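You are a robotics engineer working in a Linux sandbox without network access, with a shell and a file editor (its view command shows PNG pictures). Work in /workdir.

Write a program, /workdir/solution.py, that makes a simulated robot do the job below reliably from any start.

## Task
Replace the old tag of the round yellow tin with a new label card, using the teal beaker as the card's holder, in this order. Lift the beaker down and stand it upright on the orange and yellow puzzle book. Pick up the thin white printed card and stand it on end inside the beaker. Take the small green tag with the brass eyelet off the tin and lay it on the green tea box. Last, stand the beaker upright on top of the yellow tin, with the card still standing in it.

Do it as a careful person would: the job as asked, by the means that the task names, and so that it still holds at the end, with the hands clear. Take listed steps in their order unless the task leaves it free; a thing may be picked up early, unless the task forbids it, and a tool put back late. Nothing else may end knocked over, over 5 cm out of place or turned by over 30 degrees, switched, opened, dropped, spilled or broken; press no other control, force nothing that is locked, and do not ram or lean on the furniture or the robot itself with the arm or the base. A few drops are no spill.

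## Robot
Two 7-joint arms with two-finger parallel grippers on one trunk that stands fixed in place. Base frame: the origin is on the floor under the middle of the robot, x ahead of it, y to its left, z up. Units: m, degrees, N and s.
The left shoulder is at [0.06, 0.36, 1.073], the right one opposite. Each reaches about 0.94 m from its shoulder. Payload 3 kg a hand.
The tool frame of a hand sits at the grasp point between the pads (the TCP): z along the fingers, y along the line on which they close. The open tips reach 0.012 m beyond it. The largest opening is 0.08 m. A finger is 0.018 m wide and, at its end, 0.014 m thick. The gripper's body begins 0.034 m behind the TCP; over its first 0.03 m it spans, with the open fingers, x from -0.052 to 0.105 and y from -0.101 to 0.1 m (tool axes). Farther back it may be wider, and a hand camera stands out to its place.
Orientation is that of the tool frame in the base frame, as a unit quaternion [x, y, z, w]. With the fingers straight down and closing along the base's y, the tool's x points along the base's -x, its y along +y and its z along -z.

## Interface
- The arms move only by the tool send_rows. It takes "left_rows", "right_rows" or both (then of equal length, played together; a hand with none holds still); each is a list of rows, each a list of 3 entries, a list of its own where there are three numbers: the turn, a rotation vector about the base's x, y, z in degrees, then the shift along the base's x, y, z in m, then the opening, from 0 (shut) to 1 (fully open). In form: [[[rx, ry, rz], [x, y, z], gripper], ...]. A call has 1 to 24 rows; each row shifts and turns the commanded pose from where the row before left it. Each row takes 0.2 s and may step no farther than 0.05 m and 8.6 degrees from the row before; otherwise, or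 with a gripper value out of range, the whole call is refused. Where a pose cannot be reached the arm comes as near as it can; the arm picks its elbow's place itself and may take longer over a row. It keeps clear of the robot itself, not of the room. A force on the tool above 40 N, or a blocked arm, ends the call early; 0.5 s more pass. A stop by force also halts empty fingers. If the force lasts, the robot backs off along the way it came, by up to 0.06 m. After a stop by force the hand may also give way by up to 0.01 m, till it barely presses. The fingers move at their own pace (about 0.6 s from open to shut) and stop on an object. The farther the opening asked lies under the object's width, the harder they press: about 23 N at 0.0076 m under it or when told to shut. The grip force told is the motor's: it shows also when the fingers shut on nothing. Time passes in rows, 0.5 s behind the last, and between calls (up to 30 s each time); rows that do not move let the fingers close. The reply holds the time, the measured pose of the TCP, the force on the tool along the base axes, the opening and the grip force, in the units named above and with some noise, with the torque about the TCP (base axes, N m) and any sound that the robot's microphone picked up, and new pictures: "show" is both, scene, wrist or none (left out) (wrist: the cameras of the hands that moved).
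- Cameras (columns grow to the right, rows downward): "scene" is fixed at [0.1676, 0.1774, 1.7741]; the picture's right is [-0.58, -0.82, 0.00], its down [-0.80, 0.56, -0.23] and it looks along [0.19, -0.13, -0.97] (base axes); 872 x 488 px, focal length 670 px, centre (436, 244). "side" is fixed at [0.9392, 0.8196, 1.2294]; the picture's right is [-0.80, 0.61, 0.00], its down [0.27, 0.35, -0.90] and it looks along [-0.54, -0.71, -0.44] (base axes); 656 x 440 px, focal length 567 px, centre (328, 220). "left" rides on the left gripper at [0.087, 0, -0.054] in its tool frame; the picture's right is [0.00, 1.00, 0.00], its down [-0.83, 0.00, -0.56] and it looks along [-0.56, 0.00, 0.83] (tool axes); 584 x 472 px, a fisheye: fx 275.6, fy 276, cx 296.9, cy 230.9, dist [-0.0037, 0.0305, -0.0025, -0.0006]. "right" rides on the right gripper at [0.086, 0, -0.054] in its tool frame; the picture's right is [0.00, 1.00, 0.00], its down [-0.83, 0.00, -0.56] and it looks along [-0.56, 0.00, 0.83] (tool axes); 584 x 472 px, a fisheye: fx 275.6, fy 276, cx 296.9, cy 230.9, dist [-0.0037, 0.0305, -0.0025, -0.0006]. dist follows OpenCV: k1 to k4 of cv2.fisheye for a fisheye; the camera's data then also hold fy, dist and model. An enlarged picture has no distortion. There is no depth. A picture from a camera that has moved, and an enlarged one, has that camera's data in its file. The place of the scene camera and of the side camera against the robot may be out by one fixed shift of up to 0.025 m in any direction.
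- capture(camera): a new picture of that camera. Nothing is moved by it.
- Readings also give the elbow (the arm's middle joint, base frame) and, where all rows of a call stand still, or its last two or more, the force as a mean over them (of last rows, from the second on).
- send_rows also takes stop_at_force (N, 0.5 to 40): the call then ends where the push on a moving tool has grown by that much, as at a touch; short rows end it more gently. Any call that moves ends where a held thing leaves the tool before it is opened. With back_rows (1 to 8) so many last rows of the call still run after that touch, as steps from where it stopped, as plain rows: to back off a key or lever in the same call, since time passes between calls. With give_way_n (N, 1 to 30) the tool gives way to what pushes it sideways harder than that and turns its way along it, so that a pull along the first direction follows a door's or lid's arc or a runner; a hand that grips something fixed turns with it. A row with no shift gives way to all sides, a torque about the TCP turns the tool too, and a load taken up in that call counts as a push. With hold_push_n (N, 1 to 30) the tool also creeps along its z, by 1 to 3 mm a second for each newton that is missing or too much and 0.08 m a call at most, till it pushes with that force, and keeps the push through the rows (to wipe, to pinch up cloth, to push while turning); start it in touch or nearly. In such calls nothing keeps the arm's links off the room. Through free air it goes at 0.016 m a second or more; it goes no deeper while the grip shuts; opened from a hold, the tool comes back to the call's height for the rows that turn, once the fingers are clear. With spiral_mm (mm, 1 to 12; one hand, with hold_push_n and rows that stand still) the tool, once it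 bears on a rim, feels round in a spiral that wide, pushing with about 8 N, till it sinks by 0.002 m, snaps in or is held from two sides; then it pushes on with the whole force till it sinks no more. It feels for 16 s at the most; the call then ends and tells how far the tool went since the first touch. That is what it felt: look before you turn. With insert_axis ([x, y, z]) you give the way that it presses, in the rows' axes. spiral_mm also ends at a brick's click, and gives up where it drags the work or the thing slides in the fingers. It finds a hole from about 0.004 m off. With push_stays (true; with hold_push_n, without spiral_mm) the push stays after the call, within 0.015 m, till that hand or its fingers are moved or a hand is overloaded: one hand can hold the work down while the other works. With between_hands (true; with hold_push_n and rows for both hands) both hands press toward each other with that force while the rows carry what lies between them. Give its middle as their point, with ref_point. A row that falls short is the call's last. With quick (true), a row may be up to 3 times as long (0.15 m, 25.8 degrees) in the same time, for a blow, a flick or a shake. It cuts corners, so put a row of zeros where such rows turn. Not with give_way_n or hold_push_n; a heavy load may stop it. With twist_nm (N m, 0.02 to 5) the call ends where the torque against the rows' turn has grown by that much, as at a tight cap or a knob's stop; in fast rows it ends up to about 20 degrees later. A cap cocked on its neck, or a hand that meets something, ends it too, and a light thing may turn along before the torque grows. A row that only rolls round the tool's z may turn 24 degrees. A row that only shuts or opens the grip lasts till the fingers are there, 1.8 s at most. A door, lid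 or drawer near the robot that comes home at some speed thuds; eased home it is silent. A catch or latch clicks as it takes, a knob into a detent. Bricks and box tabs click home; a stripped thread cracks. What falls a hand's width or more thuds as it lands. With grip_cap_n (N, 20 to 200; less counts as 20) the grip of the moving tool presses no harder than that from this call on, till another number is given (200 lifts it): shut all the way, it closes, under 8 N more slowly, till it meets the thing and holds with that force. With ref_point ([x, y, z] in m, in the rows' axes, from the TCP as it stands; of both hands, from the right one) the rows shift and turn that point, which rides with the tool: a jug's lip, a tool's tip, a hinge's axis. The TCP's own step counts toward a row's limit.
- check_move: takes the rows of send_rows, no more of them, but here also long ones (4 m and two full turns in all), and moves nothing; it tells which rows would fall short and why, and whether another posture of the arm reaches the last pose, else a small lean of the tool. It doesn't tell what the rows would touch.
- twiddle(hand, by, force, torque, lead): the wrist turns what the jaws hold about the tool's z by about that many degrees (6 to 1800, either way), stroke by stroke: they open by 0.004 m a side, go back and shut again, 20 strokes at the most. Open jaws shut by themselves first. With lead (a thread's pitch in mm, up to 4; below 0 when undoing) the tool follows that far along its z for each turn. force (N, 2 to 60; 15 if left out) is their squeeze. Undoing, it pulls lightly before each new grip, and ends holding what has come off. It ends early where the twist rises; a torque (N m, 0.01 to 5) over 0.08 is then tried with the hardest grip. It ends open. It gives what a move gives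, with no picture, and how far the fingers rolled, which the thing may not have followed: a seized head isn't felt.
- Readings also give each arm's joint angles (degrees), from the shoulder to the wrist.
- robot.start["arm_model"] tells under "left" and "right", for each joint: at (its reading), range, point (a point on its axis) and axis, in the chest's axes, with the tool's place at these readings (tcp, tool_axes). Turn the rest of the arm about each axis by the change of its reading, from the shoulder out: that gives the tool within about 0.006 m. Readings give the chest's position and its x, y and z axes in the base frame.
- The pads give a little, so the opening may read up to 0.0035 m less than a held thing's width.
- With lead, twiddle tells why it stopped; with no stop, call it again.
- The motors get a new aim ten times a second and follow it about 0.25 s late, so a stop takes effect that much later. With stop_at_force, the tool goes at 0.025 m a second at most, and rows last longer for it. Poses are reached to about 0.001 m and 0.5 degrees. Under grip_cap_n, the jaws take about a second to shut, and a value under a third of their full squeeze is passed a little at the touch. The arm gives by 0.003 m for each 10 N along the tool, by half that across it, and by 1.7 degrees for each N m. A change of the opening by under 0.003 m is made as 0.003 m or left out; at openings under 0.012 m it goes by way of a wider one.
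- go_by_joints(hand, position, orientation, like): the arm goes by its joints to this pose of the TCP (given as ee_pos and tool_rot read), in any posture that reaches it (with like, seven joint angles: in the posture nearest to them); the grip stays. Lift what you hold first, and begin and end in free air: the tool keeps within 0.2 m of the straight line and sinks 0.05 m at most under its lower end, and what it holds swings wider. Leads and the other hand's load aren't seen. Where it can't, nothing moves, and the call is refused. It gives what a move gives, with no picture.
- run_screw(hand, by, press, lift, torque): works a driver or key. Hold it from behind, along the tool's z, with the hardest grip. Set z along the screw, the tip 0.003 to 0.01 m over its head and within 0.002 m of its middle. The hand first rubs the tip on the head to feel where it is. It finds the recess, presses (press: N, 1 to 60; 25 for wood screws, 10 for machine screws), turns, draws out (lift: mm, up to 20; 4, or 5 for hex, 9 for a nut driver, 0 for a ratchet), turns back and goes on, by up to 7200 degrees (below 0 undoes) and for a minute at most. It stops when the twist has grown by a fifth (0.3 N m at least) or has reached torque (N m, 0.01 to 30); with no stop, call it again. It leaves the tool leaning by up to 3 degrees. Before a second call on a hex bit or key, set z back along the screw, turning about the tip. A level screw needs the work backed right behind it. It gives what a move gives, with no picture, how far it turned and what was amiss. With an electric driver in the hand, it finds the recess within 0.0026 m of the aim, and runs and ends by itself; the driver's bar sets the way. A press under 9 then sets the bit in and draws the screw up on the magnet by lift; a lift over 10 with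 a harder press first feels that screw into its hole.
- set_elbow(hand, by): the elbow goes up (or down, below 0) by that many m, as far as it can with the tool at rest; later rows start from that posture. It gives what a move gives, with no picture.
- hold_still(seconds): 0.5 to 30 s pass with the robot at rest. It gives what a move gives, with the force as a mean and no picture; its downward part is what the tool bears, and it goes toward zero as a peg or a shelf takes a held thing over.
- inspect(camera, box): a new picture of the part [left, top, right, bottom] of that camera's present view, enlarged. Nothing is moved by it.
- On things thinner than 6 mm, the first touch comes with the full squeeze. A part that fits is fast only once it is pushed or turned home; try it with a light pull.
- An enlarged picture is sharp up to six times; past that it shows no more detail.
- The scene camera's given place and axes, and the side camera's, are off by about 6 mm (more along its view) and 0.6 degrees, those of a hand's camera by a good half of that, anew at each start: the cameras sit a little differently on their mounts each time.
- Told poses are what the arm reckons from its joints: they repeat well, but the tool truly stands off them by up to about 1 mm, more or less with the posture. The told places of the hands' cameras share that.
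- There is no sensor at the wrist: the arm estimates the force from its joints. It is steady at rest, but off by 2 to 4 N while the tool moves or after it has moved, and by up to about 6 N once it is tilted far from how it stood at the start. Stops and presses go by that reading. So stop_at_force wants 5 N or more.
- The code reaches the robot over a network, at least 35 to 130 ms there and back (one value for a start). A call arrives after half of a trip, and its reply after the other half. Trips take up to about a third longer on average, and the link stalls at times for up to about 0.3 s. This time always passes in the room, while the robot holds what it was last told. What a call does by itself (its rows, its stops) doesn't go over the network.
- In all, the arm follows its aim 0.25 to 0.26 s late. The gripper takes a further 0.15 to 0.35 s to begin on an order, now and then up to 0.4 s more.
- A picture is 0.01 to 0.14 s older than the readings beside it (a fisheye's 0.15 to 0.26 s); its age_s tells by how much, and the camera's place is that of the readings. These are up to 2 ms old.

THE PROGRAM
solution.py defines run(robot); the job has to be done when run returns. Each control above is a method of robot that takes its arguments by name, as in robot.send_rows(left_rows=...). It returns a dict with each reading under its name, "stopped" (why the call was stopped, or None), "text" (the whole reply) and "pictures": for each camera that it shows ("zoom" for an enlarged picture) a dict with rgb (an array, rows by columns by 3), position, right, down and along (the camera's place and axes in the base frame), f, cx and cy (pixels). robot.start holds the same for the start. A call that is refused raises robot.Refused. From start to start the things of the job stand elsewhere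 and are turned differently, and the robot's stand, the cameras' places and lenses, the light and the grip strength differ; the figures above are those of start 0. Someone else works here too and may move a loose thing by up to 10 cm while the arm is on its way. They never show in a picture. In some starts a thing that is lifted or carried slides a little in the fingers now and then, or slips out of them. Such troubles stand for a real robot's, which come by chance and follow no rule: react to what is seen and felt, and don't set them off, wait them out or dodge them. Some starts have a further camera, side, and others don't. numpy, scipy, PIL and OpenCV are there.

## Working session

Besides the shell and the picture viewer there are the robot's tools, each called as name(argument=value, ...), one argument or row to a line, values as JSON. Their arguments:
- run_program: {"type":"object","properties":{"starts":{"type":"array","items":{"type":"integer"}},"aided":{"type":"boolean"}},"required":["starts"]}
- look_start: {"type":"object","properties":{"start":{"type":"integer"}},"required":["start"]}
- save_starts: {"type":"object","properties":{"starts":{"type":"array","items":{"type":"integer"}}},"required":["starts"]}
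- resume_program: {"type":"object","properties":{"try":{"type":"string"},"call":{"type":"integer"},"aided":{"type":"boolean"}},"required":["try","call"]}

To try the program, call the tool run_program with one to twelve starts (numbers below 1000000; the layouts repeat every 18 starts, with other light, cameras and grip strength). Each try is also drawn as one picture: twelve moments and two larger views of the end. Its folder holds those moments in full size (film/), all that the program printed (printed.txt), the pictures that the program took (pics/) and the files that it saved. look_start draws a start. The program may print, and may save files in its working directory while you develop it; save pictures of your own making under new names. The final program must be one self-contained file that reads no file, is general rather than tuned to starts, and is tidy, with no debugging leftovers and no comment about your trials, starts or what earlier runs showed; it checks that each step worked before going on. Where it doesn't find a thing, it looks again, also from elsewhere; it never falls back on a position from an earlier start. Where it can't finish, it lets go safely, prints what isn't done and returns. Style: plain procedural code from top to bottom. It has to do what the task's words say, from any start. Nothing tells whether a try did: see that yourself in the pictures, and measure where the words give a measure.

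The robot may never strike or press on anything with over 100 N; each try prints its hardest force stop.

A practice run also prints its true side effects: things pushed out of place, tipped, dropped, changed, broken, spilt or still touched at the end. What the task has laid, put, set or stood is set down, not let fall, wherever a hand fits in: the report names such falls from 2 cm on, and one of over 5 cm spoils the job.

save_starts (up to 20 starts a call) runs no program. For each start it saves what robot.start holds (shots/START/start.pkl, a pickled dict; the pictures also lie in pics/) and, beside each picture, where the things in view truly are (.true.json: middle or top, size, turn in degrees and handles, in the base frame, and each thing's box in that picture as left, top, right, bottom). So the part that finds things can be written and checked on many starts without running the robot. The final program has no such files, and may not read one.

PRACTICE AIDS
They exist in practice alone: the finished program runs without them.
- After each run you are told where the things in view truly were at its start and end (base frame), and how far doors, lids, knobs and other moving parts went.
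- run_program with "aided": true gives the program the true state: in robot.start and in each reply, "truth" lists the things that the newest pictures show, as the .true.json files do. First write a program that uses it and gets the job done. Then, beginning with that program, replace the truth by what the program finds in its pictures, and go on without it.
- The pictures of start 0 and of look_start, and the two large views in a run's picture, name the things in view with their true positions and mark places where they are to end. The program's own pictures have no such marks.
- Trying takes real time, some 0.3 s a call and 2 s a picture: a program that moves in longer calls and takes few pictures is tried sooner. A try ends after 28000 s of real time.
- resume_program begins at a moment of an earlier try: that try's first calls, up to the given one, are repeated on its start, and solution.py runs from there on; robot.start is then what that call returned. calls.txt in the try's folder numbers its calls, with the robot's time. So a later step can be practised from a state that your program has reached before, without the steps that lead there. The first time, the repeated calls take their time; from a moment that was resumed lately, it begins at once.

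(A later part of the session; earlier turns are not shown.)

```bash
cd /workdir; ls; wc -l src/*.py; cat build.sh; cat ed.py
```

```text
build.sh
corr.pkl
corr2.pkl
cs.sh
dev
ed.py
ev.py
fcorr.pkl
final.py
ld.py
lst.py
lv.py
mont.py
pics
px.pkl
runs
shots
sm.sh
solution.py
src
start0
t1.py
t10.py
t11.py
t12.py
t13.py
t14.py
t15.py
t16.py
t17.py
t2.py
t20.py
t21.py
t22.py
t23.py
t24.py
t3.py
t30.py
t31.py
t32.py
t33.py
t34.py
t4.py
t5.py
t6.py
t7.py
t8.py
t9.py
v
vis0.py
   81 src/dbg.py
  128 src/p0_head.py
  341 src/p1_see.py
  457 src/p2_move.py
  461 src/p3_steps.py
 1468 total
#!/bin/bash
# build.sh final | build.sh ["[(thing,carry,tilt[,share]),...]" [seed]]
cd /workdir; cat src/p[0-9]*.py > final.py
if [ "$1" = final ]; then cp final.py solution.py; else cat final.py src/dbg.py | sed "s/__FORCE__/${1:-[]}/; s/__SEED__/${2:-0}/" > solution.py; fi
python -m pyflakes final.py 2>/dev/null; python -c "import ast;ast.parse(open('/workdir/solution.py').read())"; wc -l final.py
def sub(p,*pairs):
    p='/workdir/src/'+p; s=open(p).read()
    for a,b in pairs:
        assert s.count(a)==1,(a,s.count(a)); s=s.replace(a,b)
    open(p,'w').write(s)
```

```bash
cd /workdir; cat src/p2_move.py
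```

```text
def height_map(skip=None):
    """The clutter, with the things of the job where they were last seen."""
    heights = state["clutter"].copy()
    for name, pose in state["places"].items():
        corners = corners_of(name, pose)
        under = footprint(corners)
        if name != skip:
            heights[under] = np.maximum(heights[under], corners[:, 2].max())
    return heights


def hand_points(opening=None):
    """Points on the underside of the hand in tool axes; with the fingers, if their opening is given."""
    body = np.mgrid[-0.05:0.051:0.02, -0.1:0.101:0.02, -0.064:-0.033:0.03].reshape(3, -1).T
    camera = np.mgrid[0.065:0.106:0.02, -0.04:0.041:0.02, -0.084:-0.033:0.05].reshape(3, -1).T
    parts = [body, camera, lathe((0.055, -0.1), (0.06, -0.16), (0.06, -0.22))[::4]]
    if opening is not None:
        parts.append([[x, side * (opening / 2 + y), z] for x in (-0.009, 0.009) for side in (-1, 1)
                      for y, z in ((0, 0.011), (0.014, 0.011), (0.027, -0.022))])
    return np.vstack(parts)


def free_space(skip):
    """For each voxel over the map, how far off the nearest thing is; below zero inside things."""
    heights = height_map(skip)
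    heights[~state["table top"] & (heights <= state["table"])] = 0.0
    solid = state["table"] + 0.01 * np.arange(-4.5, 40) < heights[..., None]
    return 0.01 * np.where(solid, 0.5 - ndimage.distance_transform_edt(solid), ndimage.distance_transform_edt(~solid) - 0.5)


def crowding(space, position, axes):
    """A cost that grows as the hand's body comes near to things, and is prohibitive where it would do more than graze them."""
    index = (hand_points() @ axes.T + position - np.r_[MAP_CORNER, state["table"] - 0.045]) / 0.01
    room = ndimage.map_coordinates(space, index.T, order=1, mode="nearest")
    return 120 * max(0.0, 0.025 - room.min()) + 400 * np.maximum(0.0, -room).sum() + 100 * (room.min() < -0.014)


def clearing(skip, inset, costs):
    """The spot at least so far inside the table's edge that has the most room, less a cost for each cell."""
    top = state["table top"]
    room = 0.01 * ndimage.distance_transform_edt(~top | (height_map(skip) < state["table"] + 0.025))
    worth = np.where(0.01 * ndimage.distance_transform_edt(top) >= inset, np.minimum(room, 0.14) - costs, -np.inf)
    return MAP_GRID[np.unravel_index(worth.argmax(), MAP_SIZE)] + state["table"] * UP


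def sliding_effort(goal, level):
    """For each cell, how hard it is to slide the card from there to the goal."""
    def overlap(heights, points):
        return np.maximum(0, heights[cells(MAP_GRID[:, :, None] + points)] - level - points[:, 2]).sum(axis=2)

    heights = ndimage.maximum_filter(height_map("card"), 3)
    of_hand = np.min([overlap(heights, hand_points() @ pointing(yaw).T + 0.006 * UP) for yaw in range(0, 360, 30)], axis=0)
    of_card = overlap(np.where(state["table top"], heights, level + 0.03), lathe((0.025, 0.004), (0.05, 0.004))[::4])
    toll, effort = 0.01 + 200 * (of_hand + of_card), np.full(MAP_SIZE, 1e9)
    effort[cells(goal)] = 0
    for _ in range(200):
        effort = np.minimum(effort, ndimage.grey_erosion(effort, structure=-np.hypot(*np.mgrid[-1:2, -1:2])) + toll)
    return effort


def downhill(effort, start, count):
    """So many steps from a point toward where the effort is zero."""
    way, neighbours = [start], 0.01 * np.mgrid[-1:2, -1:2, :1].reshape(3, -1).T
    for _ in range(count):
        way.append(way[-1] + neighbours[effort[cells(way[-1] + neighbours)].argmin()])
    return np.array(way)


# ---------------------------------------------------------------- moving

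def hand_pose(hand):
    readings = state["readings"]
    return np.array(readings[hand + "_ee_pos"]), Rotation.from_quat(readings[hand + "_tool_rot"]).as_matrix()


def opening_of(hand):
    return state["readings"][hand + "_opening"]


def holds(hand):
    return bool(state["held"]) and state["held"]["hand"] == hand


def other(hand):
    return HANDS[hand == "left"]


def azimuth(hand, point):
    return heading(point - SHOULDER[hand])


def stretch(hand, *points):
    """A cost for points that are awkwardly near to the shoulder or far from it."""
    return np.max([abs(apart(point, SHOULDER[hand]) - 0.58) for point in points], axis=0)


def row(hand, start, goal, share=1.0):
    spin = Rotation.from_matrix(goal[1] @ start[1].T).as_rotvec(degrees=True)
    return [(spin * share).tolist(), ((goal[0] - start[0]) * share).tolist(), state["grip"][hand]]


def still(hand, count):
    return [[[0, 0, 0], [0, 0, 0], state["grip"][hand]]] * count


def rows_through(hand, poses, step):
    rows = []
    for start, goal in zip([hand_pose(hand)] + poses, poses):
        spin, shift, _ = row(hand, start, goal)
        count = int(np.ceil(max(np.linalg.norm(shift) / step, np.linalg.norm(spin) / 7, 0.5)))
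        rows += [row(hand, start, goal, 1 / count)] * count
    return rows


def play(rows, **options):
    """Send each hand's rows; returns the last reply. Any stop but a touch that was asked for is trouble."""
    length = max(len(each) for each in rows.values())
    rows = {hand: each + still(hand, length - len(each)) for hand, each in rows.items()}
    for first in range(0, length, 24):
        reply = state["robot"].send_rows(**{hand + "_rows": each[first:first + 24] for hand, each in rows.items()}, **options)
        state["readings"].update(reply)
        stopped, held = reply["stopped"] or "", state["held"]
        if held and ("left the tool" in stopped or opening_of(held["hand"]) < max(held["width"] - 0.006, 0.00025)):
            state["held"] = None
            raise Trouble(f"the {held['name']} is no longer in the fingers")
        if "stop_at_force" in options and "force" in stopped:
            break
        if stopped:
            raise Trouble(stopped)
    return reply


def move(hand, position, axes=None, step=0.035, feel=None):
    """A straight move. With feel (N) it ends at a touch, and tells whether there was one."""
    goal = position, hand_pose(hand)[1] if axes is None else axes
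    options = {"stop_at_force": feel} if feel else {}
    for _ in range(2):
        if play({hand: rows_through(hand, [goal], step)}, **options)["stopped"]:
            return True
        if is_at(hand, goal):
            return False
    raise Trouble(f"the {hand} hand cannot reach {np.round(position, 3)}")


def is_at(hand, pose):
    spin, shift, _ = row(hand, hand_pose(hand), pose)
    return np.linalg.norm(shift) < 0.005 and np.linalg.norm(spin) < 2.5


def shift_hand(hand, by, **options):
    return move(hand, hand_pose(hand)[0] + by, **options)


def route(hand, position, axes, bow):
    """A way to a pose that passes above everything, bowed sideways by so much; a load stays as low as it can.

    Returns a cost, which is low for a low way over the bare table, and the positions and axes.
    """
    start, start_axes = hand_pose(hand)
    points = hand_points(opening_of(hand))
    if holds(hand):
        points = np.vstack([points, corners_of(state["held"]["name"], state["held"])])
    spin = Rotation.from_matrix(axes @ start_axes.T).as_rotvec()
    count = int(max(apart(start, position) / 0.013, np.degrees(np.linalg.norm(spin)) / 3.3) / 2 + 1) * 2
    shares = np.linspace(0, 1, count + 1)[:, None]
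    spots = start + shares * (position - start) + bow * np.sin(np.pi * shares) * np.cross(UP, position - start)
    turns = Rotation.from_rotvec(shares * spin).as_matrix() @ start_axes
    heights = ndimage.maximum_filter(height_map(), 3)
    swept = points @ turns.transpose(0, 2, 1) + (spots * [1, 1, 0])[:, None]
    levels = ndimage.maximum_filter1d((heights[cells(swept)] - swept[..., 2]).max(axis=1), 5) + 0.025
    if not holds(hand):
        levels = np.maximum(levels, spots[:, 2])
    levels[[0, -1]] = np.maximum(levels[[0, -1]], spots[[0, -1], 2])
    spots[:, 2] = (levels - 0.012 * count * abs(shares - shares.T)).max(axis=1)
    below = ndimage.maximum_filter(np.minimum(heights, state["table"] + 0.04), 5)
    brink = ~ndimage.binary_erosion(state["table top"], iterations=8)
    return (spots[:, 2] + (below + 0.2 * brink)[cells(spots)]).mean() + 0.03 * abs(bow), spots, turns


def travel(hand, position, axes):
    bows = np.linspace(-0.24, 0.24, 13) if holds(hand) else [0.0]
    _, spots, turns = min((route(hand, position, axes, bow) for bow in bows), key=lambda way: way[0])
    if spots[0, 2] > hand_pose(hand)[0][2] + 0.002:
        move(hand, spots[0])
    play({hand: rows_through(hand, list(zip(spots[2::2], turns[2::2])), 0.04)})
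    for goal in (spots[-1], position):
        if not is_at(hand, (goal, axes)):
            move(hand, goal, axes)


def reachable(hand, poses):
    path = [hand_pose(hand)] + poses
    try:
        reply = state["robot"].check_move(**{hand + "_rows": [row(hand, a, b) for a, b in zip(path, path[1:])]})
    except state["robot"].Refused:
        return False
    return "every row is in reach" in reply["text"]


def first_reachable(options, what):
    """Of plans with a cost, a hand and poses, the cheapest that the arm can follow. One that has failed costs more."""
    for plan, failed in product(options, state["failed"]):
        if plan["hand"] == failed["hand"] and all(np.allclose(*pair, atol=0.03) for pair in zip(plan["poses"][1], failed["poses"][1])):
            plan["cost"] += 1.0
    for plan in sorted(options, key=lambda plan: plan["cost"])[:80]:
        if plan["cost"] < 25 and reachable(plan["hand"], plan["poses"]):
            state["plans"].append(plan)
            return plan
    raise Trouble(f"no hand can get at the {what}")


def change_posture(hand, position, axes, like):
    with suppress(state["robot"].Refused):
        state["readings"].update(state["robot"].go_by_joints(
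            hand=hand, position=position.tolist(), orientation=Rotation.from_matrix(axes).as_quat().tolist(), like=like))


def flip_wrist(hand):
    """Bend the wrist the other way, with the tool a little higher."""
    *arm, roll, bend, spin = state["readings"][hand + "_joint angles"]
    shift_hand(hand, 0.04 * UP)
    change_posture(hand, *hand_pose(hand), [*arm, wrap(roll + 180), -bend, wrap(spin + 180)])


def park(*hands):
    """Raise each hand, and bring it out of the way in an easy posture; it opens with its next move."""
    for hand in hands:
        for share in (0.0, 0.25, 0.5, 1.0):
            position, axes = hand_pose(hand)
            if is_at(hand, (PARK[hand], DOWN)):
                break
            inward = max(0.0, apart(position, SHOULDER[hand]) - 0.7) * direction(azimuth(hand, position))
            above = np.r_[position[:2] - inward[:2], max(position[2], 1.02)]
            if share or position[2] < 1.0:
                play({hand: rows_through(hand, [(above, axes), (above + share * (PARK[hand] - above), axes)], 0.04)})
            change_posture(hand, PARK[hand], DOWN, EASY_POSTURE[hand])
        if not is_at(hand, (PARK[hand], DOWN)):
            move(hand, PARK[hand], DOWN)
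        state["grip"][hand] = 1.0


def set_grip(hand, opening):
    """Returns how far the fingers stand apart afterwards."""
    state["grip"][hand] = opening / 0.08
    play({hand: still(hand, 1)})
    return opening_of(hand)


def in_hand(hand, pose, position, axes):
    """A thing's pose in tool axes, if the hand takes it at this position."""
    return {"hand": hand, "from": (position, axes), "axes": axes.T @ pose["axes"], "middle": (pose["middle"] - position) @ axes}


def take_hold(hand, name):
    held = in_hand(hand, state["places"].pop(name), *hand_pose(hand))
    state["held"] = {**held, "name": name, "width": opening_of(hand)}


def let_go(opening):
    held, state["held"] = state["held"], None
    position, axes = hand_pose(held["hand"])
    state["places"][held["name"]] = {"axes": axes @ held["axes"], "middle": position + axes @ held["middle"]}
    set_grip(held["hand"], opening)


def feel_down(hand, position, axes, beyond, step):
    """Go down to a touch that is expected at this position, or so far beyond; returns how high above it the hand ends.

    The force reading drifts, so an early touch counts only if the hand then gets no lower.
    """
    last = np.inf
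    while move(hand, position - beyond * UP, axes, step=step, feel=6):
        height = hand_pose(hand)[0][2] - position[2]
        if height < 0.003 or last - height < 0.0015:
            break
        last = height
    return hand_pose(hand)[0][2] - position[2]


def set_down(hand, position, axes):
    """Lower the load to where the hand would be at this position; tells whether it has come to rest there."""
    slack, beyond, step = LANDING[state["held"]["name"]]
    move(hand, position + (slack + 0.003) * UP, axes, step=0.012)
    return -0.007 < feel_down(hand, position, axes, beyond, step) < slack


def put_down(position, axes):
    """Put the held thing down with the hand at this pose, or else on whatever is under it, and let go."""
    hand, width, rests = state["held"]["hand"], state["held"]["width"], False
    with suppress(Trouble):
        travel(hand, position + 0.03 * UP, axes)
        rests = set_down(hand, position, axes)
    if state["held"] and not rests:
        with suppress(Trouble):
            move(hand, np.r_[hand_pose(hand)[0][:2], state["table"]], step=0.004, feel=6)
    if state["held"]:
        let_go(min(0.08, width + 0.02))


# ---------------------------------------------------------------- looking

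def without(view, corners):
    """The view, less the part that this body hides."""
    free = view["colours"]["free"] * ~ndimage.maximum_filter(silhouette(view, corners), 13)
    return {**view, "colours": {**view["colours"], "free": free}}


def look(hand):
    view = develop(raw_view(play({hand: still(hand, 3)}, show="wrist"), hand))
    if holds(hand):
        return without(view, corners_of(state["held"]["name"], state["held"]) @ view["tool"].T + view["tcp"])
    return view


def around(middle, reach, height):
    return np.array([middle - [reach, reach, height], middle + [reach, reach, height]])


def locate(name, views, level=None):
    """Find a thing again in close views, near where it was last seen; tells whether it has stayed there.

    Where the level of its middle is known, only its place on that level is looked for.
    """
    last = place_of(name)
    if name == "tag" and lies_on_tea_box(0.06):
        locate("tea box", views)
        find_tag_on_tea_box(views, 0.6)
    else:
        model = "tea box top" if name == "tea box" else name
        turns = ([np.eye(3)] if upright(last) else LYING) if name == "beaker" else None
        box = around(last["middle"], 0.12, 0.02) if level is None else around(np.r_[last["middle"][:2], level], 0.12, 0.0)
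        pose = search(model, views[-1:], box, turns, last=last)
        if not pose or pose["score"] < 0.45:
            raise Trouble(f"the {name} is not where it was")
        if len(views) > 1 and likeness(model, views[:1], pose["axes"], pose["middle"][None], 0.005)[0] > 0.45:
            pose = fit(model, views, pose["axes"], pose["middle"], level is not None)
        state["places"][name] = pose
    return apart(place_of(name)["middle"], last["middle"]) < 0.02


def locate_beaker(views):
    """As locate; a beaker on the book or the tin mirrors their colour, so its level is taken from them."""
    levels = [top_of(support)[2] + 0.0495 for support in FOOTING if stands_on(support, 0.06)]
    return locate("beaker", views, levels[0] if levels else None)


def survey_views(round_number):
    """Pictures of the whole table from high up, from new places each round."""
    aside = np.array([(0, 0, 0), (0, 0.04, -0.04), (-0.04, -0.05, 0)][round_number % 3])
    views = []
    park(*HANDS)
    for stop in SURVEY:
        play({hand: rows_through(hand, [(position + aside, pointing(0, tilt))], 0.04) for hand, (position, tilt) in stop.items()})
        reply = play({hand: still(hand, 3) for hand in HANDS}, show="wrist")
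        views += [raw_view(reply, hand) for hand in HANDS]
    park(*HANDS)
    return views


def slab(low, high):
    """The part of the workspace between two heights."""
    return np.array([[*WORKSPACE[0, :2], low], [*WORKSPACE[1, :2], high]])


def calibrate(views):
    """Learn the hand cameras' true places and colours, and the table's height, from the survey's pictures."""
    def learn(turns):
        for hand in HANDS:
            own = [view for view in views if view["hand"] == hand]
            own[0]["axes"] = turns[hand].T @ own[0]["told axes"]
            state["cameras"][hand] = {"turn": turns[hand], "shift": camera_shift(own), "cast": colour_cast(own)}
        for view in views:
            develop(view)

    learn({hand: np.eye(3) for hand in HANDS})
    book = search("book", views, WORKSPACE, TURNS["book"][::2])
    if not book or book["score"] < 0.4:
        raise Trouble("the book is not to be seen")
    card = search("card", views, slab(book["middle"][2], book["middle"][2] + 0.2))
    learn(camera_turns(views, {"book": book, "card": card} if card and card["score"] > 0.7 else {"book": book}))
    state["table"] = fit("book", views, book["axes"], book["middle"])["middle"][2] - ON_TABLE["book"]


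def survey(round_number):
    """Find all things of the job anew, and map what stands round them."""
    views = survey_views(round_number)
    if state["table"] is None:
        calibrate(views)
    views, table, places = [develop(view) for view in views], state["table"], {}

    def find(name, low, high, least, turns=None, taken=()):
        spheres = [(places[each]["middle"], radius) for each, radius in taken if each in places]
        pose = search(name, views, slab(low, high), turns, spheres, state["places"].get(name) if name in ON_TABLE else None)
        if pose and pose["score"] > max(least, places.get(name, {"score": 0})["score"]):
            places[name] = pose

    for name, height in ON_TABLE.items():
        find(name, table + height, table + height, 0.4, taken=[("book", 0.1)])
    find("beaker", table + 0.04, table + 0.14, 0.45, [np.eye(3)], [("tea box", 0.055)])
    find("beaker", table + 0.02, table + 0.05, 0.5, LYING, [("tea box", 0.06)])
    find("card", table - 0.005, table + 0.2, 0.8)
    find("tag", table - 0.005, table + 0.1, 0.6, taken=[("tea box", 0.065)])
    state["places"] = places
    if "tag" not in places and "tea box" in places:
        find_tag_on_tea_box(views, 0.4)
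    clutter, state["table top"] = carve(views, table, places.get("book"))
    if state["clutter"] is not None:
        clutter = np.where(state["clutter"] > table + 0.02, np.minimum(clutter, state["clutter"]), clutter)
    for name, pose in places.items():
        corners = corners_of(name, pose)
        near = footprint(corners, 2 if name in ("book", "tea box", "beaker") else 1)
        clutter[near] = np.minimum(clutter[near], table if name != "card" else corners[:, 2].min())
        if name == "card" and pose["middle"][2] > table + 0.03:
            state["stand"] = corners
    if state["stand"] is not None:
        clutter[footprint(state["stand"])] = state["stand"][:, 2].min()
    state["clutter"] = clutter


def find_tag_on_tea_box(views, least):
    """Green on green, the tag shows by its eyelet alone."""
    eyelet = search("eyelet", views, around(top_of("tea box") + TAG_BASE * UP, 0.05, 0.0))
    state["places"].pop("tag", None)
    if eyelet and eyelet["score"] > least:
        state["places"]["tag"] = eyelet


def place_of(name):
    if name not in state["places"]:
        raise Trouble(f"the {name} is not to be seen")
    return state["places"][name]


def top_of(name):
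    pose = place_of(name)
    return np.r_[pose["middle"][:2], corners_of(name, pose)[:, 2].max()]


def upright(pose):
    return lean(pose["axes"][:, 2]) < 12


def rests_on(name, height, support, within):
    """Is the thing's middle that high above the support's top, and within that distance of its middle?"""
    if name not in state["places"] or support not in state["places"]:
        return False
    middle, top = place_of(name)["middle"], top_of(support)
    return abs(middle[2] - height - top[2]) < 0.015 and apart(middle, top) < within


def stands_on(support, within):
    return rests_on("beaker", 0.05, support, within) and upright(place_of("beaker"))


def lies_on_tea_box(within):
    return rests_on("tag", TAG_BASE, "tea box", within)
```

```bash
cd /workdir; cat src/p3_steps.py
```

```text
# ---------------------------------------------------------------- the beaker

def beaker_grasp(beaker, hand, swing, tilt, roll=0, along=0.037):
    """The hand's pose with the pads just under the rim and room left for the card, and the way out from there."""
    axis = beaker["axes"][:, 2]
    if upright(beaker):
        axes = pointing(azimuth(hand, beaker["middle"]) + swing, tilt)
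        return beaker["middle"] + (0.037 if "card" in state["done"] else 0.033) * UP, axes, UP
    axes = Rotation.from_rotvec(roll * axis, degrees=True).as_matrix() @ pointing(heading(axis) + swing, tilt)
    return beaker["middle"] + along * axis - 0.003 * axes[:, 2], axes, -axes[:, 2]


def pose_to_stand_beaker(held, spot, swing):
    """The hand's pose that has the held beaker upright with its foot on the spot."""
    axis = held["axes"][:, 2]
    axes = pointing(azimuth(held["hand"], spot) + swing, lean(axis * [1, 1, -1]) * -np.sign(axis[0]))
    axes = righting(axes @ axis) @ axes
    return spot + 0.05 * UP - axes @ held["middle"], axes


def pose_to_lay_beaker(held, spot, swing):
    """The hand's pose that has the held beaker lying on the spot, its mouth turned by swing from the shoulder."""
    axes = held["from"][1]
    axes = turn("z", azimuth(held["hand"], spot) + 180 + swing - heading(axes @ held["axes"][:, 2])) @ axes
    return spot + 0.032 * UP - axes @ held["middle"], axes


def best_beaker_move(ways, pose_at, spots):
    """Each way is a cost, a grip and a swing at the goal; each hand has its spot to bring the beaker to."""
    beaker, space, options = place_of("beaker"), free_space("beaker"), []
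    for (cost, grip, swing), hand in product(ways, HANDS):
        grasp, axes, out = beaker_grasp(beaker, hand, *grip)
        goal, goal_axes = pose_at(in_hand(hand, beaker, grasp, axes), spots[hand], swing)
        options.append({
            "hand": hand, "grip": grip, "swing": swing, "spot": spots[hand], "pose at": pose_at,
            "poses": [(grasp + 0.15 * out, axes), (grasp, axes), (goal + 0.05 * UP, goal_axes), (goal - 0.01 * UP, goal_axes)],
            "cost": cost + stretch(hand, grasp, goal) + crowding(space, goal, goal_axes)
            + max(crowding(space, grasp + back * out, axes) for back in (0, 0.03, 0.06))})
    return first_reachable(options, "beaker")


def plan_beaker_move(support):
    """A way to stand the beaker on the support, or with none in the open; if it lies awkwardly, a way to lay it in the open."""
    clearings = {hand: clearing("beaker", 0.15, 0.2 * stretch(hand, MAP_GRID)) for hand in HANDS}
    spots = dict.fromkeys(HANDS, top_of(support)) if support else clearings
    if upright(place_of("beaker")):
        grips = product((0, 30, -30, 60, -60, 90, -90), (20, 30, 8))
        return best_beaker_move([(abs(grip[0]) / 40 + abs(grip[1] - 20) / 10, grip, 0) for grip in grips], pose_to_stand_beaker, spots)
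    with suppress(Trouble):
        ways = [(abs(roll) / 25 + abs(aside) / 100 + (45 - abs(tilt)) / 50, (swing, tilt, roll), swing + aside)
                for (swing, tilt), roll, aside in product(((0, -45), (0, -35), (180, 30), (180, 15)), (0, 14, -14), (0, 45, -45, 80, -80))]
        return best_beaker_move(ways, pose_to_stand_beaker, spots)
    grips = product((0, 180), (-35, -20, 0, 20), (0, 12, -12, 22, -22), (0.03, 0.0, -0.03))
    ways = [(abs(grip[2]) / 25 + abs(swing) / 90, grip, swing) for grip, swing in product(grips, (0, 90, -90, 180))]
    return best_beaker_move(ways, pose_to_lay_beaker, clearings)


def pick_beaker(support):
    """Returns the plan for the move."""
    for _ in range(4):
        plan = plan_beaker_move(support)
        hand, views = plan["hand"], []
        park(other(hand))
        set_grip(hand, 0.08)
        for back, go in ((0.15, travel), (0.045, move)):
            grasp, axes, out = beaker_grasp(place_of("beaker"), hand, *plan["grip"])
            go(hand, grasp + back * out, axes)
            views.append(look(hand))
            if not locate_beaker(views):
                break
        else:
            break
    else:
        raise Trouble("the beaker does not stay where it is")
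    grasp, axes, out = beaker_grasp(place_of("beaker"), hand, *plan["grip"])
    move(hand, grasp + 0.045 * out, axes)
    if move(hand, grasp, axes, step=0.004, feel=8) and (hand_pose(hand)[0] - grasp) @ out > 0.004:
        raise Trouble("the hand met something on its way to the beaker")
    if not 0.052 < set_grip(hand, 0) < 0.075:
        raise Trouble("the fingers did not close on the beaker")
    take_hold(hand, "beaker")
    return plan


def put_beaker_aside(plan):
    put_down(*plan["pose at"](state["held"], plan["spot"], plan["swing"]))
    raise Trouble("the beaker had to be put in the open first")


def stand_beaker_on(support):
    plan = pick_beaker(support)
    hand = plan["hand"]
    if plan["pose at"] is pose_to_lay_beaker:
        put_beaker_aside(plan)
    for _ in range(4):
        position, axes = pose_to_stand_beaker(state["held"], top_of(support), plan["swing"])
        travel(hand, position + 0.05 * UP, axes)
        leaning = lean(-axes[:, 2])
        if leaning > 35 or locate(support, [look(hand)]):  # a hand that leans so far cannot see the support
            position, axes = pose_to_stand_beaker(state["held"], top_of(support), plan["swing"])
            if set_down(hand, position, axes):
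                break
    else:
        raise Trouble(f"the beaker found no footing on the {support}")
    let_go(0.08)
    shift_hand(hand, 0.14 * UP)
    if leaning > 25:
        move(hand, top_of("beaker") + 0.125 * UP, pointing(azimuth(hand, position), 20))
    view = look(hand)
    locate_beaker([view])
    with suppress(Trouble):
        locate(support, [without(view, corners_of("beaker", place_of("beaker")))], place_of(support)["middle"][2])
    if not stands_on(support, FOOTING[support]):
        raise Trouble(f"the beaker does not stand well on the {support}")
    if "card" in state["done"]:
        card_in_beaker(view)


# ---------------------------------------------------------------- the card

def level_hand(along, side):
    """Tool axes with the fingers along a level direction, closing up and down."""
    return np.column_stack([np.cross(side * UP, along), side * UP, along])


def look_down_on_card(hand):
    middle = place_of("card")["middle"]
    yaw = azimuth(hand, middle)
    park(other(hand))
    travel(hand, middle + 0.15 * UP + 0.03 * direction(yaw), pointing(yaw))
    return look(hand)


def slide_card(hand, poses):
    """Press the fingertips on the card at the first of these poses of theirs, and slide it through the others."""
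    spot, axes = poses[0]
    travel(hand, spot + 0.045 * UP, axes)
    if abs(feel_down(hand, spot + 0.012 * UP, axes, 0.01, 0.002)) > 0.007:
        raise Trouble("the fingertips did not meet the card")
    start = hand_pose(hand)[0]
    rows = rows_through(hand, [(point - spot + start, axes) for point, axes in poses[1:]], 0.004)
    with suppress(Trouble):
        play({hand: still(hand, 4) + rows}, hold_push_n=10)
    state["places"]["card"]["middle"] = place_of("card")["middle"] + (hand_pose(hand)[0] - start) * [1, 1, 0]
    shift_hand(hand, 0.05 * UP)


def slide_card_toward(hand, goal):
    """Slide the card a stretch further over the table, round what is in the way."""
    card, space, options = place_of("card"), free_space("card"), []
    way = downhill(sliding_effort(goal, card["middle"][2]), card["middle"], 8)[::2]
    for swing, offset in product(range(-180, 180, 15), product((0, -0.028, 0.028), (0, -0.014, 0.014), [0])):
        axes, spots = pointing(azimuth(hand, way[0]) + swing), way + card["axes"] @ offset
        options.append({
            "hand": hand, "way": [(spot, axes) for spot in spots],
            "poses": [(spots[0] + 0.15 * UP, axes)] + [(spot + 0.004 * UP, axes) for spot in spots],
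            "cost": abs(swing) / 200 + 20 * np.linalg.norm(offset) + max(crowding(space, spot + 0.005 * UP, axes) for spot in spots)})
    plan = first_reachable(options, "card")
    set_grip(hand, 0)
    slide_card(hand, plan["way"])


def slide_card_over_edge():
    """A card that lies flat cannot be pinched: slide it till its end sticks out over a side edge of the table."""
    top = state["table top"]
    to_side = 0.01 * np.minimum(top.cumsum(axis=1), top[:, ::-1].cumsum(axis=1)[:, ::-1])
    goal = clearing("card", 0.08, 2 * abs(to_side - 0.09) + 0.2 * abs(MAP_GRID[..., 0] - 0.36))
    outward = direction(90 * np.sign(goal[1]))
    for _ in range(20):
        hand = HANDS[int(place_of("card")["middle"][1] < 0)]
        view = look_down_on_card(hand)
        if apart(place_of("card")["middle"], goal) > 0.08:
            locate("card", [view])
            slide_card_toward(hand, goal)
            continue
        locate("card", [view], state["table"])
        middle, askew = place_of("card")["middle"], wrap(heading(place_of("card")["axes"][:, 0]) - 90, 180)
        state["perch"] = table_edge(view, middle, outward) - 0.03 * outward
        if abs(askew) < 8 and (middle - state["perch"]) @ outward > 0.001:
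            return park(hand)
        set_grip(hand, 0.04)
        slide_card(hand, [(middle, pointing(askew)), (middle, DOWN), (state["perch"] + 0.01 * outward, DOWN)])
    raise Trouble("the card does not slide to the table's edge")


def free_fallen_card():
    """Take the beaker away from a card that lies by it or may lean on it, and bring a card that lies flat to an edge."""
    card = state["places"].get("card")
    state["card missed"] = 0 if card else state["card missed"] + 1
    fallen = card and card["middle"][2] < state["table"] + 0.1
    if "book" in state["done"] and (state["card missed"] in (2, 3) or fallen and apart(card["middle"], top_of("beaker")) < 0.1):
        put_beaker_aside(pick_beaker(None))
    if fallen:
        slide_card_over_edge()


def pinch_card_end(card, hand, axes, overhang):
    """Pinch the end that sticks out, draw the card further out, and take it again deep between the pads."""
    along = axes[:, 2]
    grasp = card["middle"] - 0.0465 * along + 0.0005 * UP
    draw = np.clip(0.0305 - overhang, 0.0, 0.018)
    move(hand, grasp - 0.025 * along, axes)
    if draw > 0.003:
        move(hand, grasp, axes, step=0.008)
        set_grip(hand, 0)
        move(hand, grasp + 0.002 * UP, axes)
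        move(hand, grasp + 0.002 * UP - draw * along, axes, step=0.006)
        grasp, card["middle"] = grasp - draw * along, card["middle"] - draw * along
        move(hand, grasp, axes)
        set_grip(hand, 0.02)
    move(hand, grasp + 0.018 * along, axes, step=0.008)
    set_grip(hand, 0)


def pick_card():
    for _ in range(4):
        card, space, rim = place_of("card"), free_space("card"), top_of("beaker")
        options = []
        for hand, end, side in product(HANDS, (1, -1), (1, -1)):
            along = end * unit(card["axes"][:, 0] * [1, 1, 0])
            axes, grasp = level_hand(along, side), card["middle"] - 0.0465 * along
            above = pointing(azimuth(hand, card["middle"]))
            options.append({
                "hand": hand, "axes": axes, "above": above,
                "poses": [(card["middle"] + 0.15 * UP, above), (grasp - 0.03 * along + 0.17 * UP, axes),
                          (grasp - 0.03 * along, axes), (grasp, axes), (grasp + 0.12 * UP, axes),
                          (rim + 0.09 * UP, pointing(azimuth(hand, rim)))],
                "cost": Rotation.from_matrix(axes @ above.T).magnitude() + apart(rim, SHOULDER[hand])
                + crowding(space, grasp - 0.03 * along, axes)})
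        plan = first_reachable(options, "card")
        hand = plan["hand"]
        set_grip(hand, 0.02)
        far = look_down_on_card(hand)
        if not locate("card", [far]):
            continue
        card = place_of("card")
        along = unit(card["axes"][:, 0] * [1, 1, 0]) * np.sign(card["axes"][:, 0] @ plan["axes"][:, 2])
        axes = level_hand(along, np.sign(plan["axes"][2, 1]))
        ready = card["middle"] - 0.0765 * along
        move(hand, ready + 0.17 * UP, axes)
        if not reachable(hand, [(ready, axes), (ready + 0.03 * along, axes)]):
            flip_wrist(hand)
        move(hand, ready + 0.04 * UP, axes)
        near = look(hand)
        card = fit("card", [far, near], card["axes"], card["middle"])
        if likeness("card", [near], card["axes"], card["middle"][None], 0.002)[0] > 0.5:
            break
        shift_hand(hand, 0.13 * UP)
    else:
        raise Trouble("the card does not stay where it is")
    state["places"]["card"] = card
    if state["perch"] is None or apart(card["middle"], state["perch"]) > 0.03:
        state["perch"] = card["middle"]
    pinch_card_end(card, hand, axes, 0.0125 + (state["perch"] - card["middle"]) @ along)
    take_hold(hand, "card")
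    shift_hand(hand, 0.02 * UP, step=0.01)
    travel(hand, card["middle"] + 0.13 * UP, plan["above"])


def lower_card_into_beaker():
    """The other hand's camera looks on from the side, to tell how the card sits in the fingers."""
    hand = state["held"]["hand"]
    helper = other(hand)
    facing = -65 if helper == "left" else 90
    for _ in range(5):
        rim = top_of("beaker")
        axes = pointing(azimuth(hand, rim) + wrap(facing + 90 - azimuth(hand, rim), 180))
        travel(hand, rim + 0.1 * UP, axes)
        if not locate_beaker([look(hand)]):
            park(helper)
            continue
        middle, rim = place_of("beaker")["middle"], top_of("beaker")
        travel(helper, rim - 0.27 * direction(facing) + 0.17 * UP, pointing(facing, 25))
        beside = look(helper)
        error = middle - fit("beaker", [beside], np.eye(3), middle, keep_level=True)["middle"]
        sight = unit(middle - beside["eye"])
        if np.linalg.norm(error) > 0.015:
            continue
        beside["eye"] = beside["eye"] + error - sight * (error @ sight)
        card = card_in_fingers(beside, *hand_pose(hand))
        if card["score"] < 0.78:  # not seen well: go by how it was taken
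            card = {"axes": np.eye(3), "middle": state["held"]["middle"]}
        axes = righting(-axes @ card["axes"][:, 2]) @ axes
        position = rim + (0.0425 - 0.073) * UP - axes @ card["middle"]
        move(hand, position + 0.083 * UP, axes)
        if not move(hand, position, axes, step=0.005, feel=5) or hand_pose(hand)[0][2] < position[2] + 0.015:
            break
    else:
        raise Trouble("the card does not go into the beaker")


def pinch_card_in_beaker():
    """A card that has fallen into the beaker is taken by its upper edge, to be stood down properly."""
    hand = min(HANDS, key=lambda hand: stretch(hand, top_of("beaker")))
    yaw = natural = azimuth(hand, top_of("beaker"))
    park(other(hand))
    set_grip(hand, 0.012)
    for height in (0.14, 0.1):
        travel(hand, top_of("beaker") + height * UP, pointing(yaw))
        edge = card_in_beaker(look(hand))
        yaw = natural + wrap(edge["yaw"] - natural, 180)
    grasp = np.r_[edge["middle"][:2], top_of("beaker")[2] - 0.003]
    move(hand, grasp + 0.035 * UP, pointing(yaw))
    move(hand, grasp, step=0.002, feel=5)
    set_grip(hand, 0)
    state["places"]["card"] = {"middle": grasp - 0.04 * UP, "axes": pointing(yaw) @ turn("y", 90) @ turn("x", 90)}
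    take_hold(hand, "card")
    shift_hand(hand, 0.012 * UP, step=0.004)
    shift_hand(hand, -0.011 * UP, step=0.002, feel=5)


def card_in_beaker(view):
    """The upper edge of the card in the beaker."""
    locate_beaker([view])
    edge = card_top_edge([view], place_of("beaker"))
    if edge["score"] < 1.2:
        state["done"].discard("card")
        raise Trouble("the card is not to be seen in the beaker")
    return edge


def put_card_in_beaker():
    if "card" in state["places"]:
        pick_card()
        lower_card_into_beaker()
    else:
        pinch_card_in_beaker()
    hand = state["held"]["hand"]
    let_go(0.008)
    del state["places"]["card"]
    shift_hand(hand, 0.04 * UP, step=0.01)
    shift_hand(hand, 0.1 * UP)
    card_in_beaker(look(hand))


# ---------------------------------------------------------------- the tag

def pick_tag():
    for _ in range(4):
        space = free_space("tag")
        grasp, goal = place_of("tag")["middle"] + 0.0152 * UP, top_of("tea box") + 0.017 * UP
        options = []
        for hand, tilt, swing in product(HANDS, (0, 6, 11), range(-180, 180, 15)):
            axes, goal_axes = pointing(azimuth(hand, grasp) + swing, tilt), pointing(azimuth(hand, goal), tilt)
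            options.append({
                "hand": hand, "axes": axes,
                "poses": [(grasp + 0.13 * UP, axes), (grasp, axes), (goal + 0.08 * UP, goal_axes), (goal - 0.01 * UP, goal_axes)],
                "cost": tilt / 10 + abs(swing) / 60 + crowding(space, grasp, axes) + stretch(hand, grasp, goal)})
        plan = first_reachable(options, "tag")
        hand, axes = plan["hand"], plan["axes"]
        park(other(hand))
        set_grip(hand, 0.032)
        travel(hand, grasp + 0.13 * UP, axes)
        far = look(hand)
        if locate("tag", [far]):
            move(hand, place_of("tag")["middle"] + 0.05 * UP, axes)
            if locate("tag", [far, look(hand)]):
                break
    else:
        raise Trouble("the tag does not stay where it is")
    grasp = place_of("tag")["middle"] + 0.0152 * UP
    move(hand, grasp + 0.014 * UP, axes)
    if move(hand, grasp, axes, step=0.002, feel=6) and hand_pose(hand)[0][2] > grasp[2] + 0.004:
        raise Trouble("the hand met something on its way down to the tag")
    if not 0.008 < set_grip(hand, 0) < 0.018:
        raise Trouble("the fingers did not close on the eyelet")
    take_hold(hand, "tag")


def pose_to_lay_tag():
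    """The hand's pose that has the held tag flat on the middle of the tea box, squared with it."""
    held, top = state["held"], top_of("tea box")
    axes = held["from"][1]
    axes = turn("z", azimuth(held["hand"], top) - heading(axes[:, 1]) + 90) @ axes
    axes = turn("z", wrap(heading(place_of("tea box")["axes"][:, 0]) - heading(axes @ held["axes"][:, 0]), 90)) @ axes
    return top + (TAG_BASE + 0.0015) * UP - axes @ held["middle"], axes


def lay_tag_on_tea_box():
    pick_tag()
    hand = state["held"]["hand"]
    for _ in range(4):
        position, axes = pose_to_lay_tag()
        travel(hand, position + 0.05 * UP + 0.02 * direction(azimuth(hand, position)), axes)
        if locate("tea box", [look(hand)]) and set_down(hand, *pose_to_lay_tag()):
            break
    else:
        raise Trouble("the tag found no footing on the tea box")
    let_go(0.03)
    shift_hand(hand, 0.1 * UP)
    find_tag_on_tea_box([look(hand)], 0.6)
    if not lies_on_tea_box(0.02):
        raise Trouble("the tag does not lie on the tea box")


# ---------------------------------------------------------------- the job

def back_off():
    """After trouble: put back what is held, and bring both hands out from among the things."""
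    if state["held"]:
        put_down(*state["held"]["from"])
    for hand in HANDS:
        position, axes = hand_pose(hand)
        if position[2] < 0.95:
            set_grip(hand, min(0.08, opening_of(hand) + 0.012))
            back = position - 0.035 * axes[:, 2] * (abs(axes[2, 2]) < 0.5)
            play({hand: rows_through(hand, [(back, axes), (back + 0.08 * UP, axes)], 0.035)})


def review():
    """Take back the steps that the survey shows to be undone."""
    done, places = state["done"], state["places"]
    if "card" in places:
        done -= {"card", "tin"}
    if "tag" in places and not lies_on_tea_box(0.03):
        done -= {"tag"}
    if "beaker" in places and not stands_on("tin", 0.03):
        done -= {"tin"}
    if "beaker" in places and "card" not in done and not stands_on("book", 0.06):
        done -= {"book", "tin"}


def run(robot):
    state.clear()
    state.update({
        "robot": robot, "readings": dict(robot.start), "grip": {hand: 1.0 for hand in HANDS}, "cameras": {},
        "table": None, "clutter": None, "stand": None, "perch": None, "card missed": 0,
        "places": {}, "held": None, "done": set(), "plans": [], "failed": [],
    })
    done = state["done"]
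    for round_number in range(ROUNDS):
        try:
            back_off()
            survey(round_number)
            review()
            if len(done) == len(STEPS):
                break
            if "card" not in done:
                free_fallen_card()
            for step in STEPS:
                if step not in done:
                    if step == "card":
                        put_card_in_beaker()
                    elif step == "tag":
                        lay_tag_on_tea_box()
                    else:
                        stand_beaker_on(step)
                    done.add(step)
                    park(*HANDS)
        except (Trouble, robot.Refused) as trouble:
            print("Trouble:", trouble)
            state["failed"] += state["plans"][-1:]
            state["plans"].clear()
    with suppress(Trouble, robot.Refused):
        back_off()
        park(*HANDS)
    for step, words in STEPS.items():
        if step not in done:
            print("Not done:", words)
```

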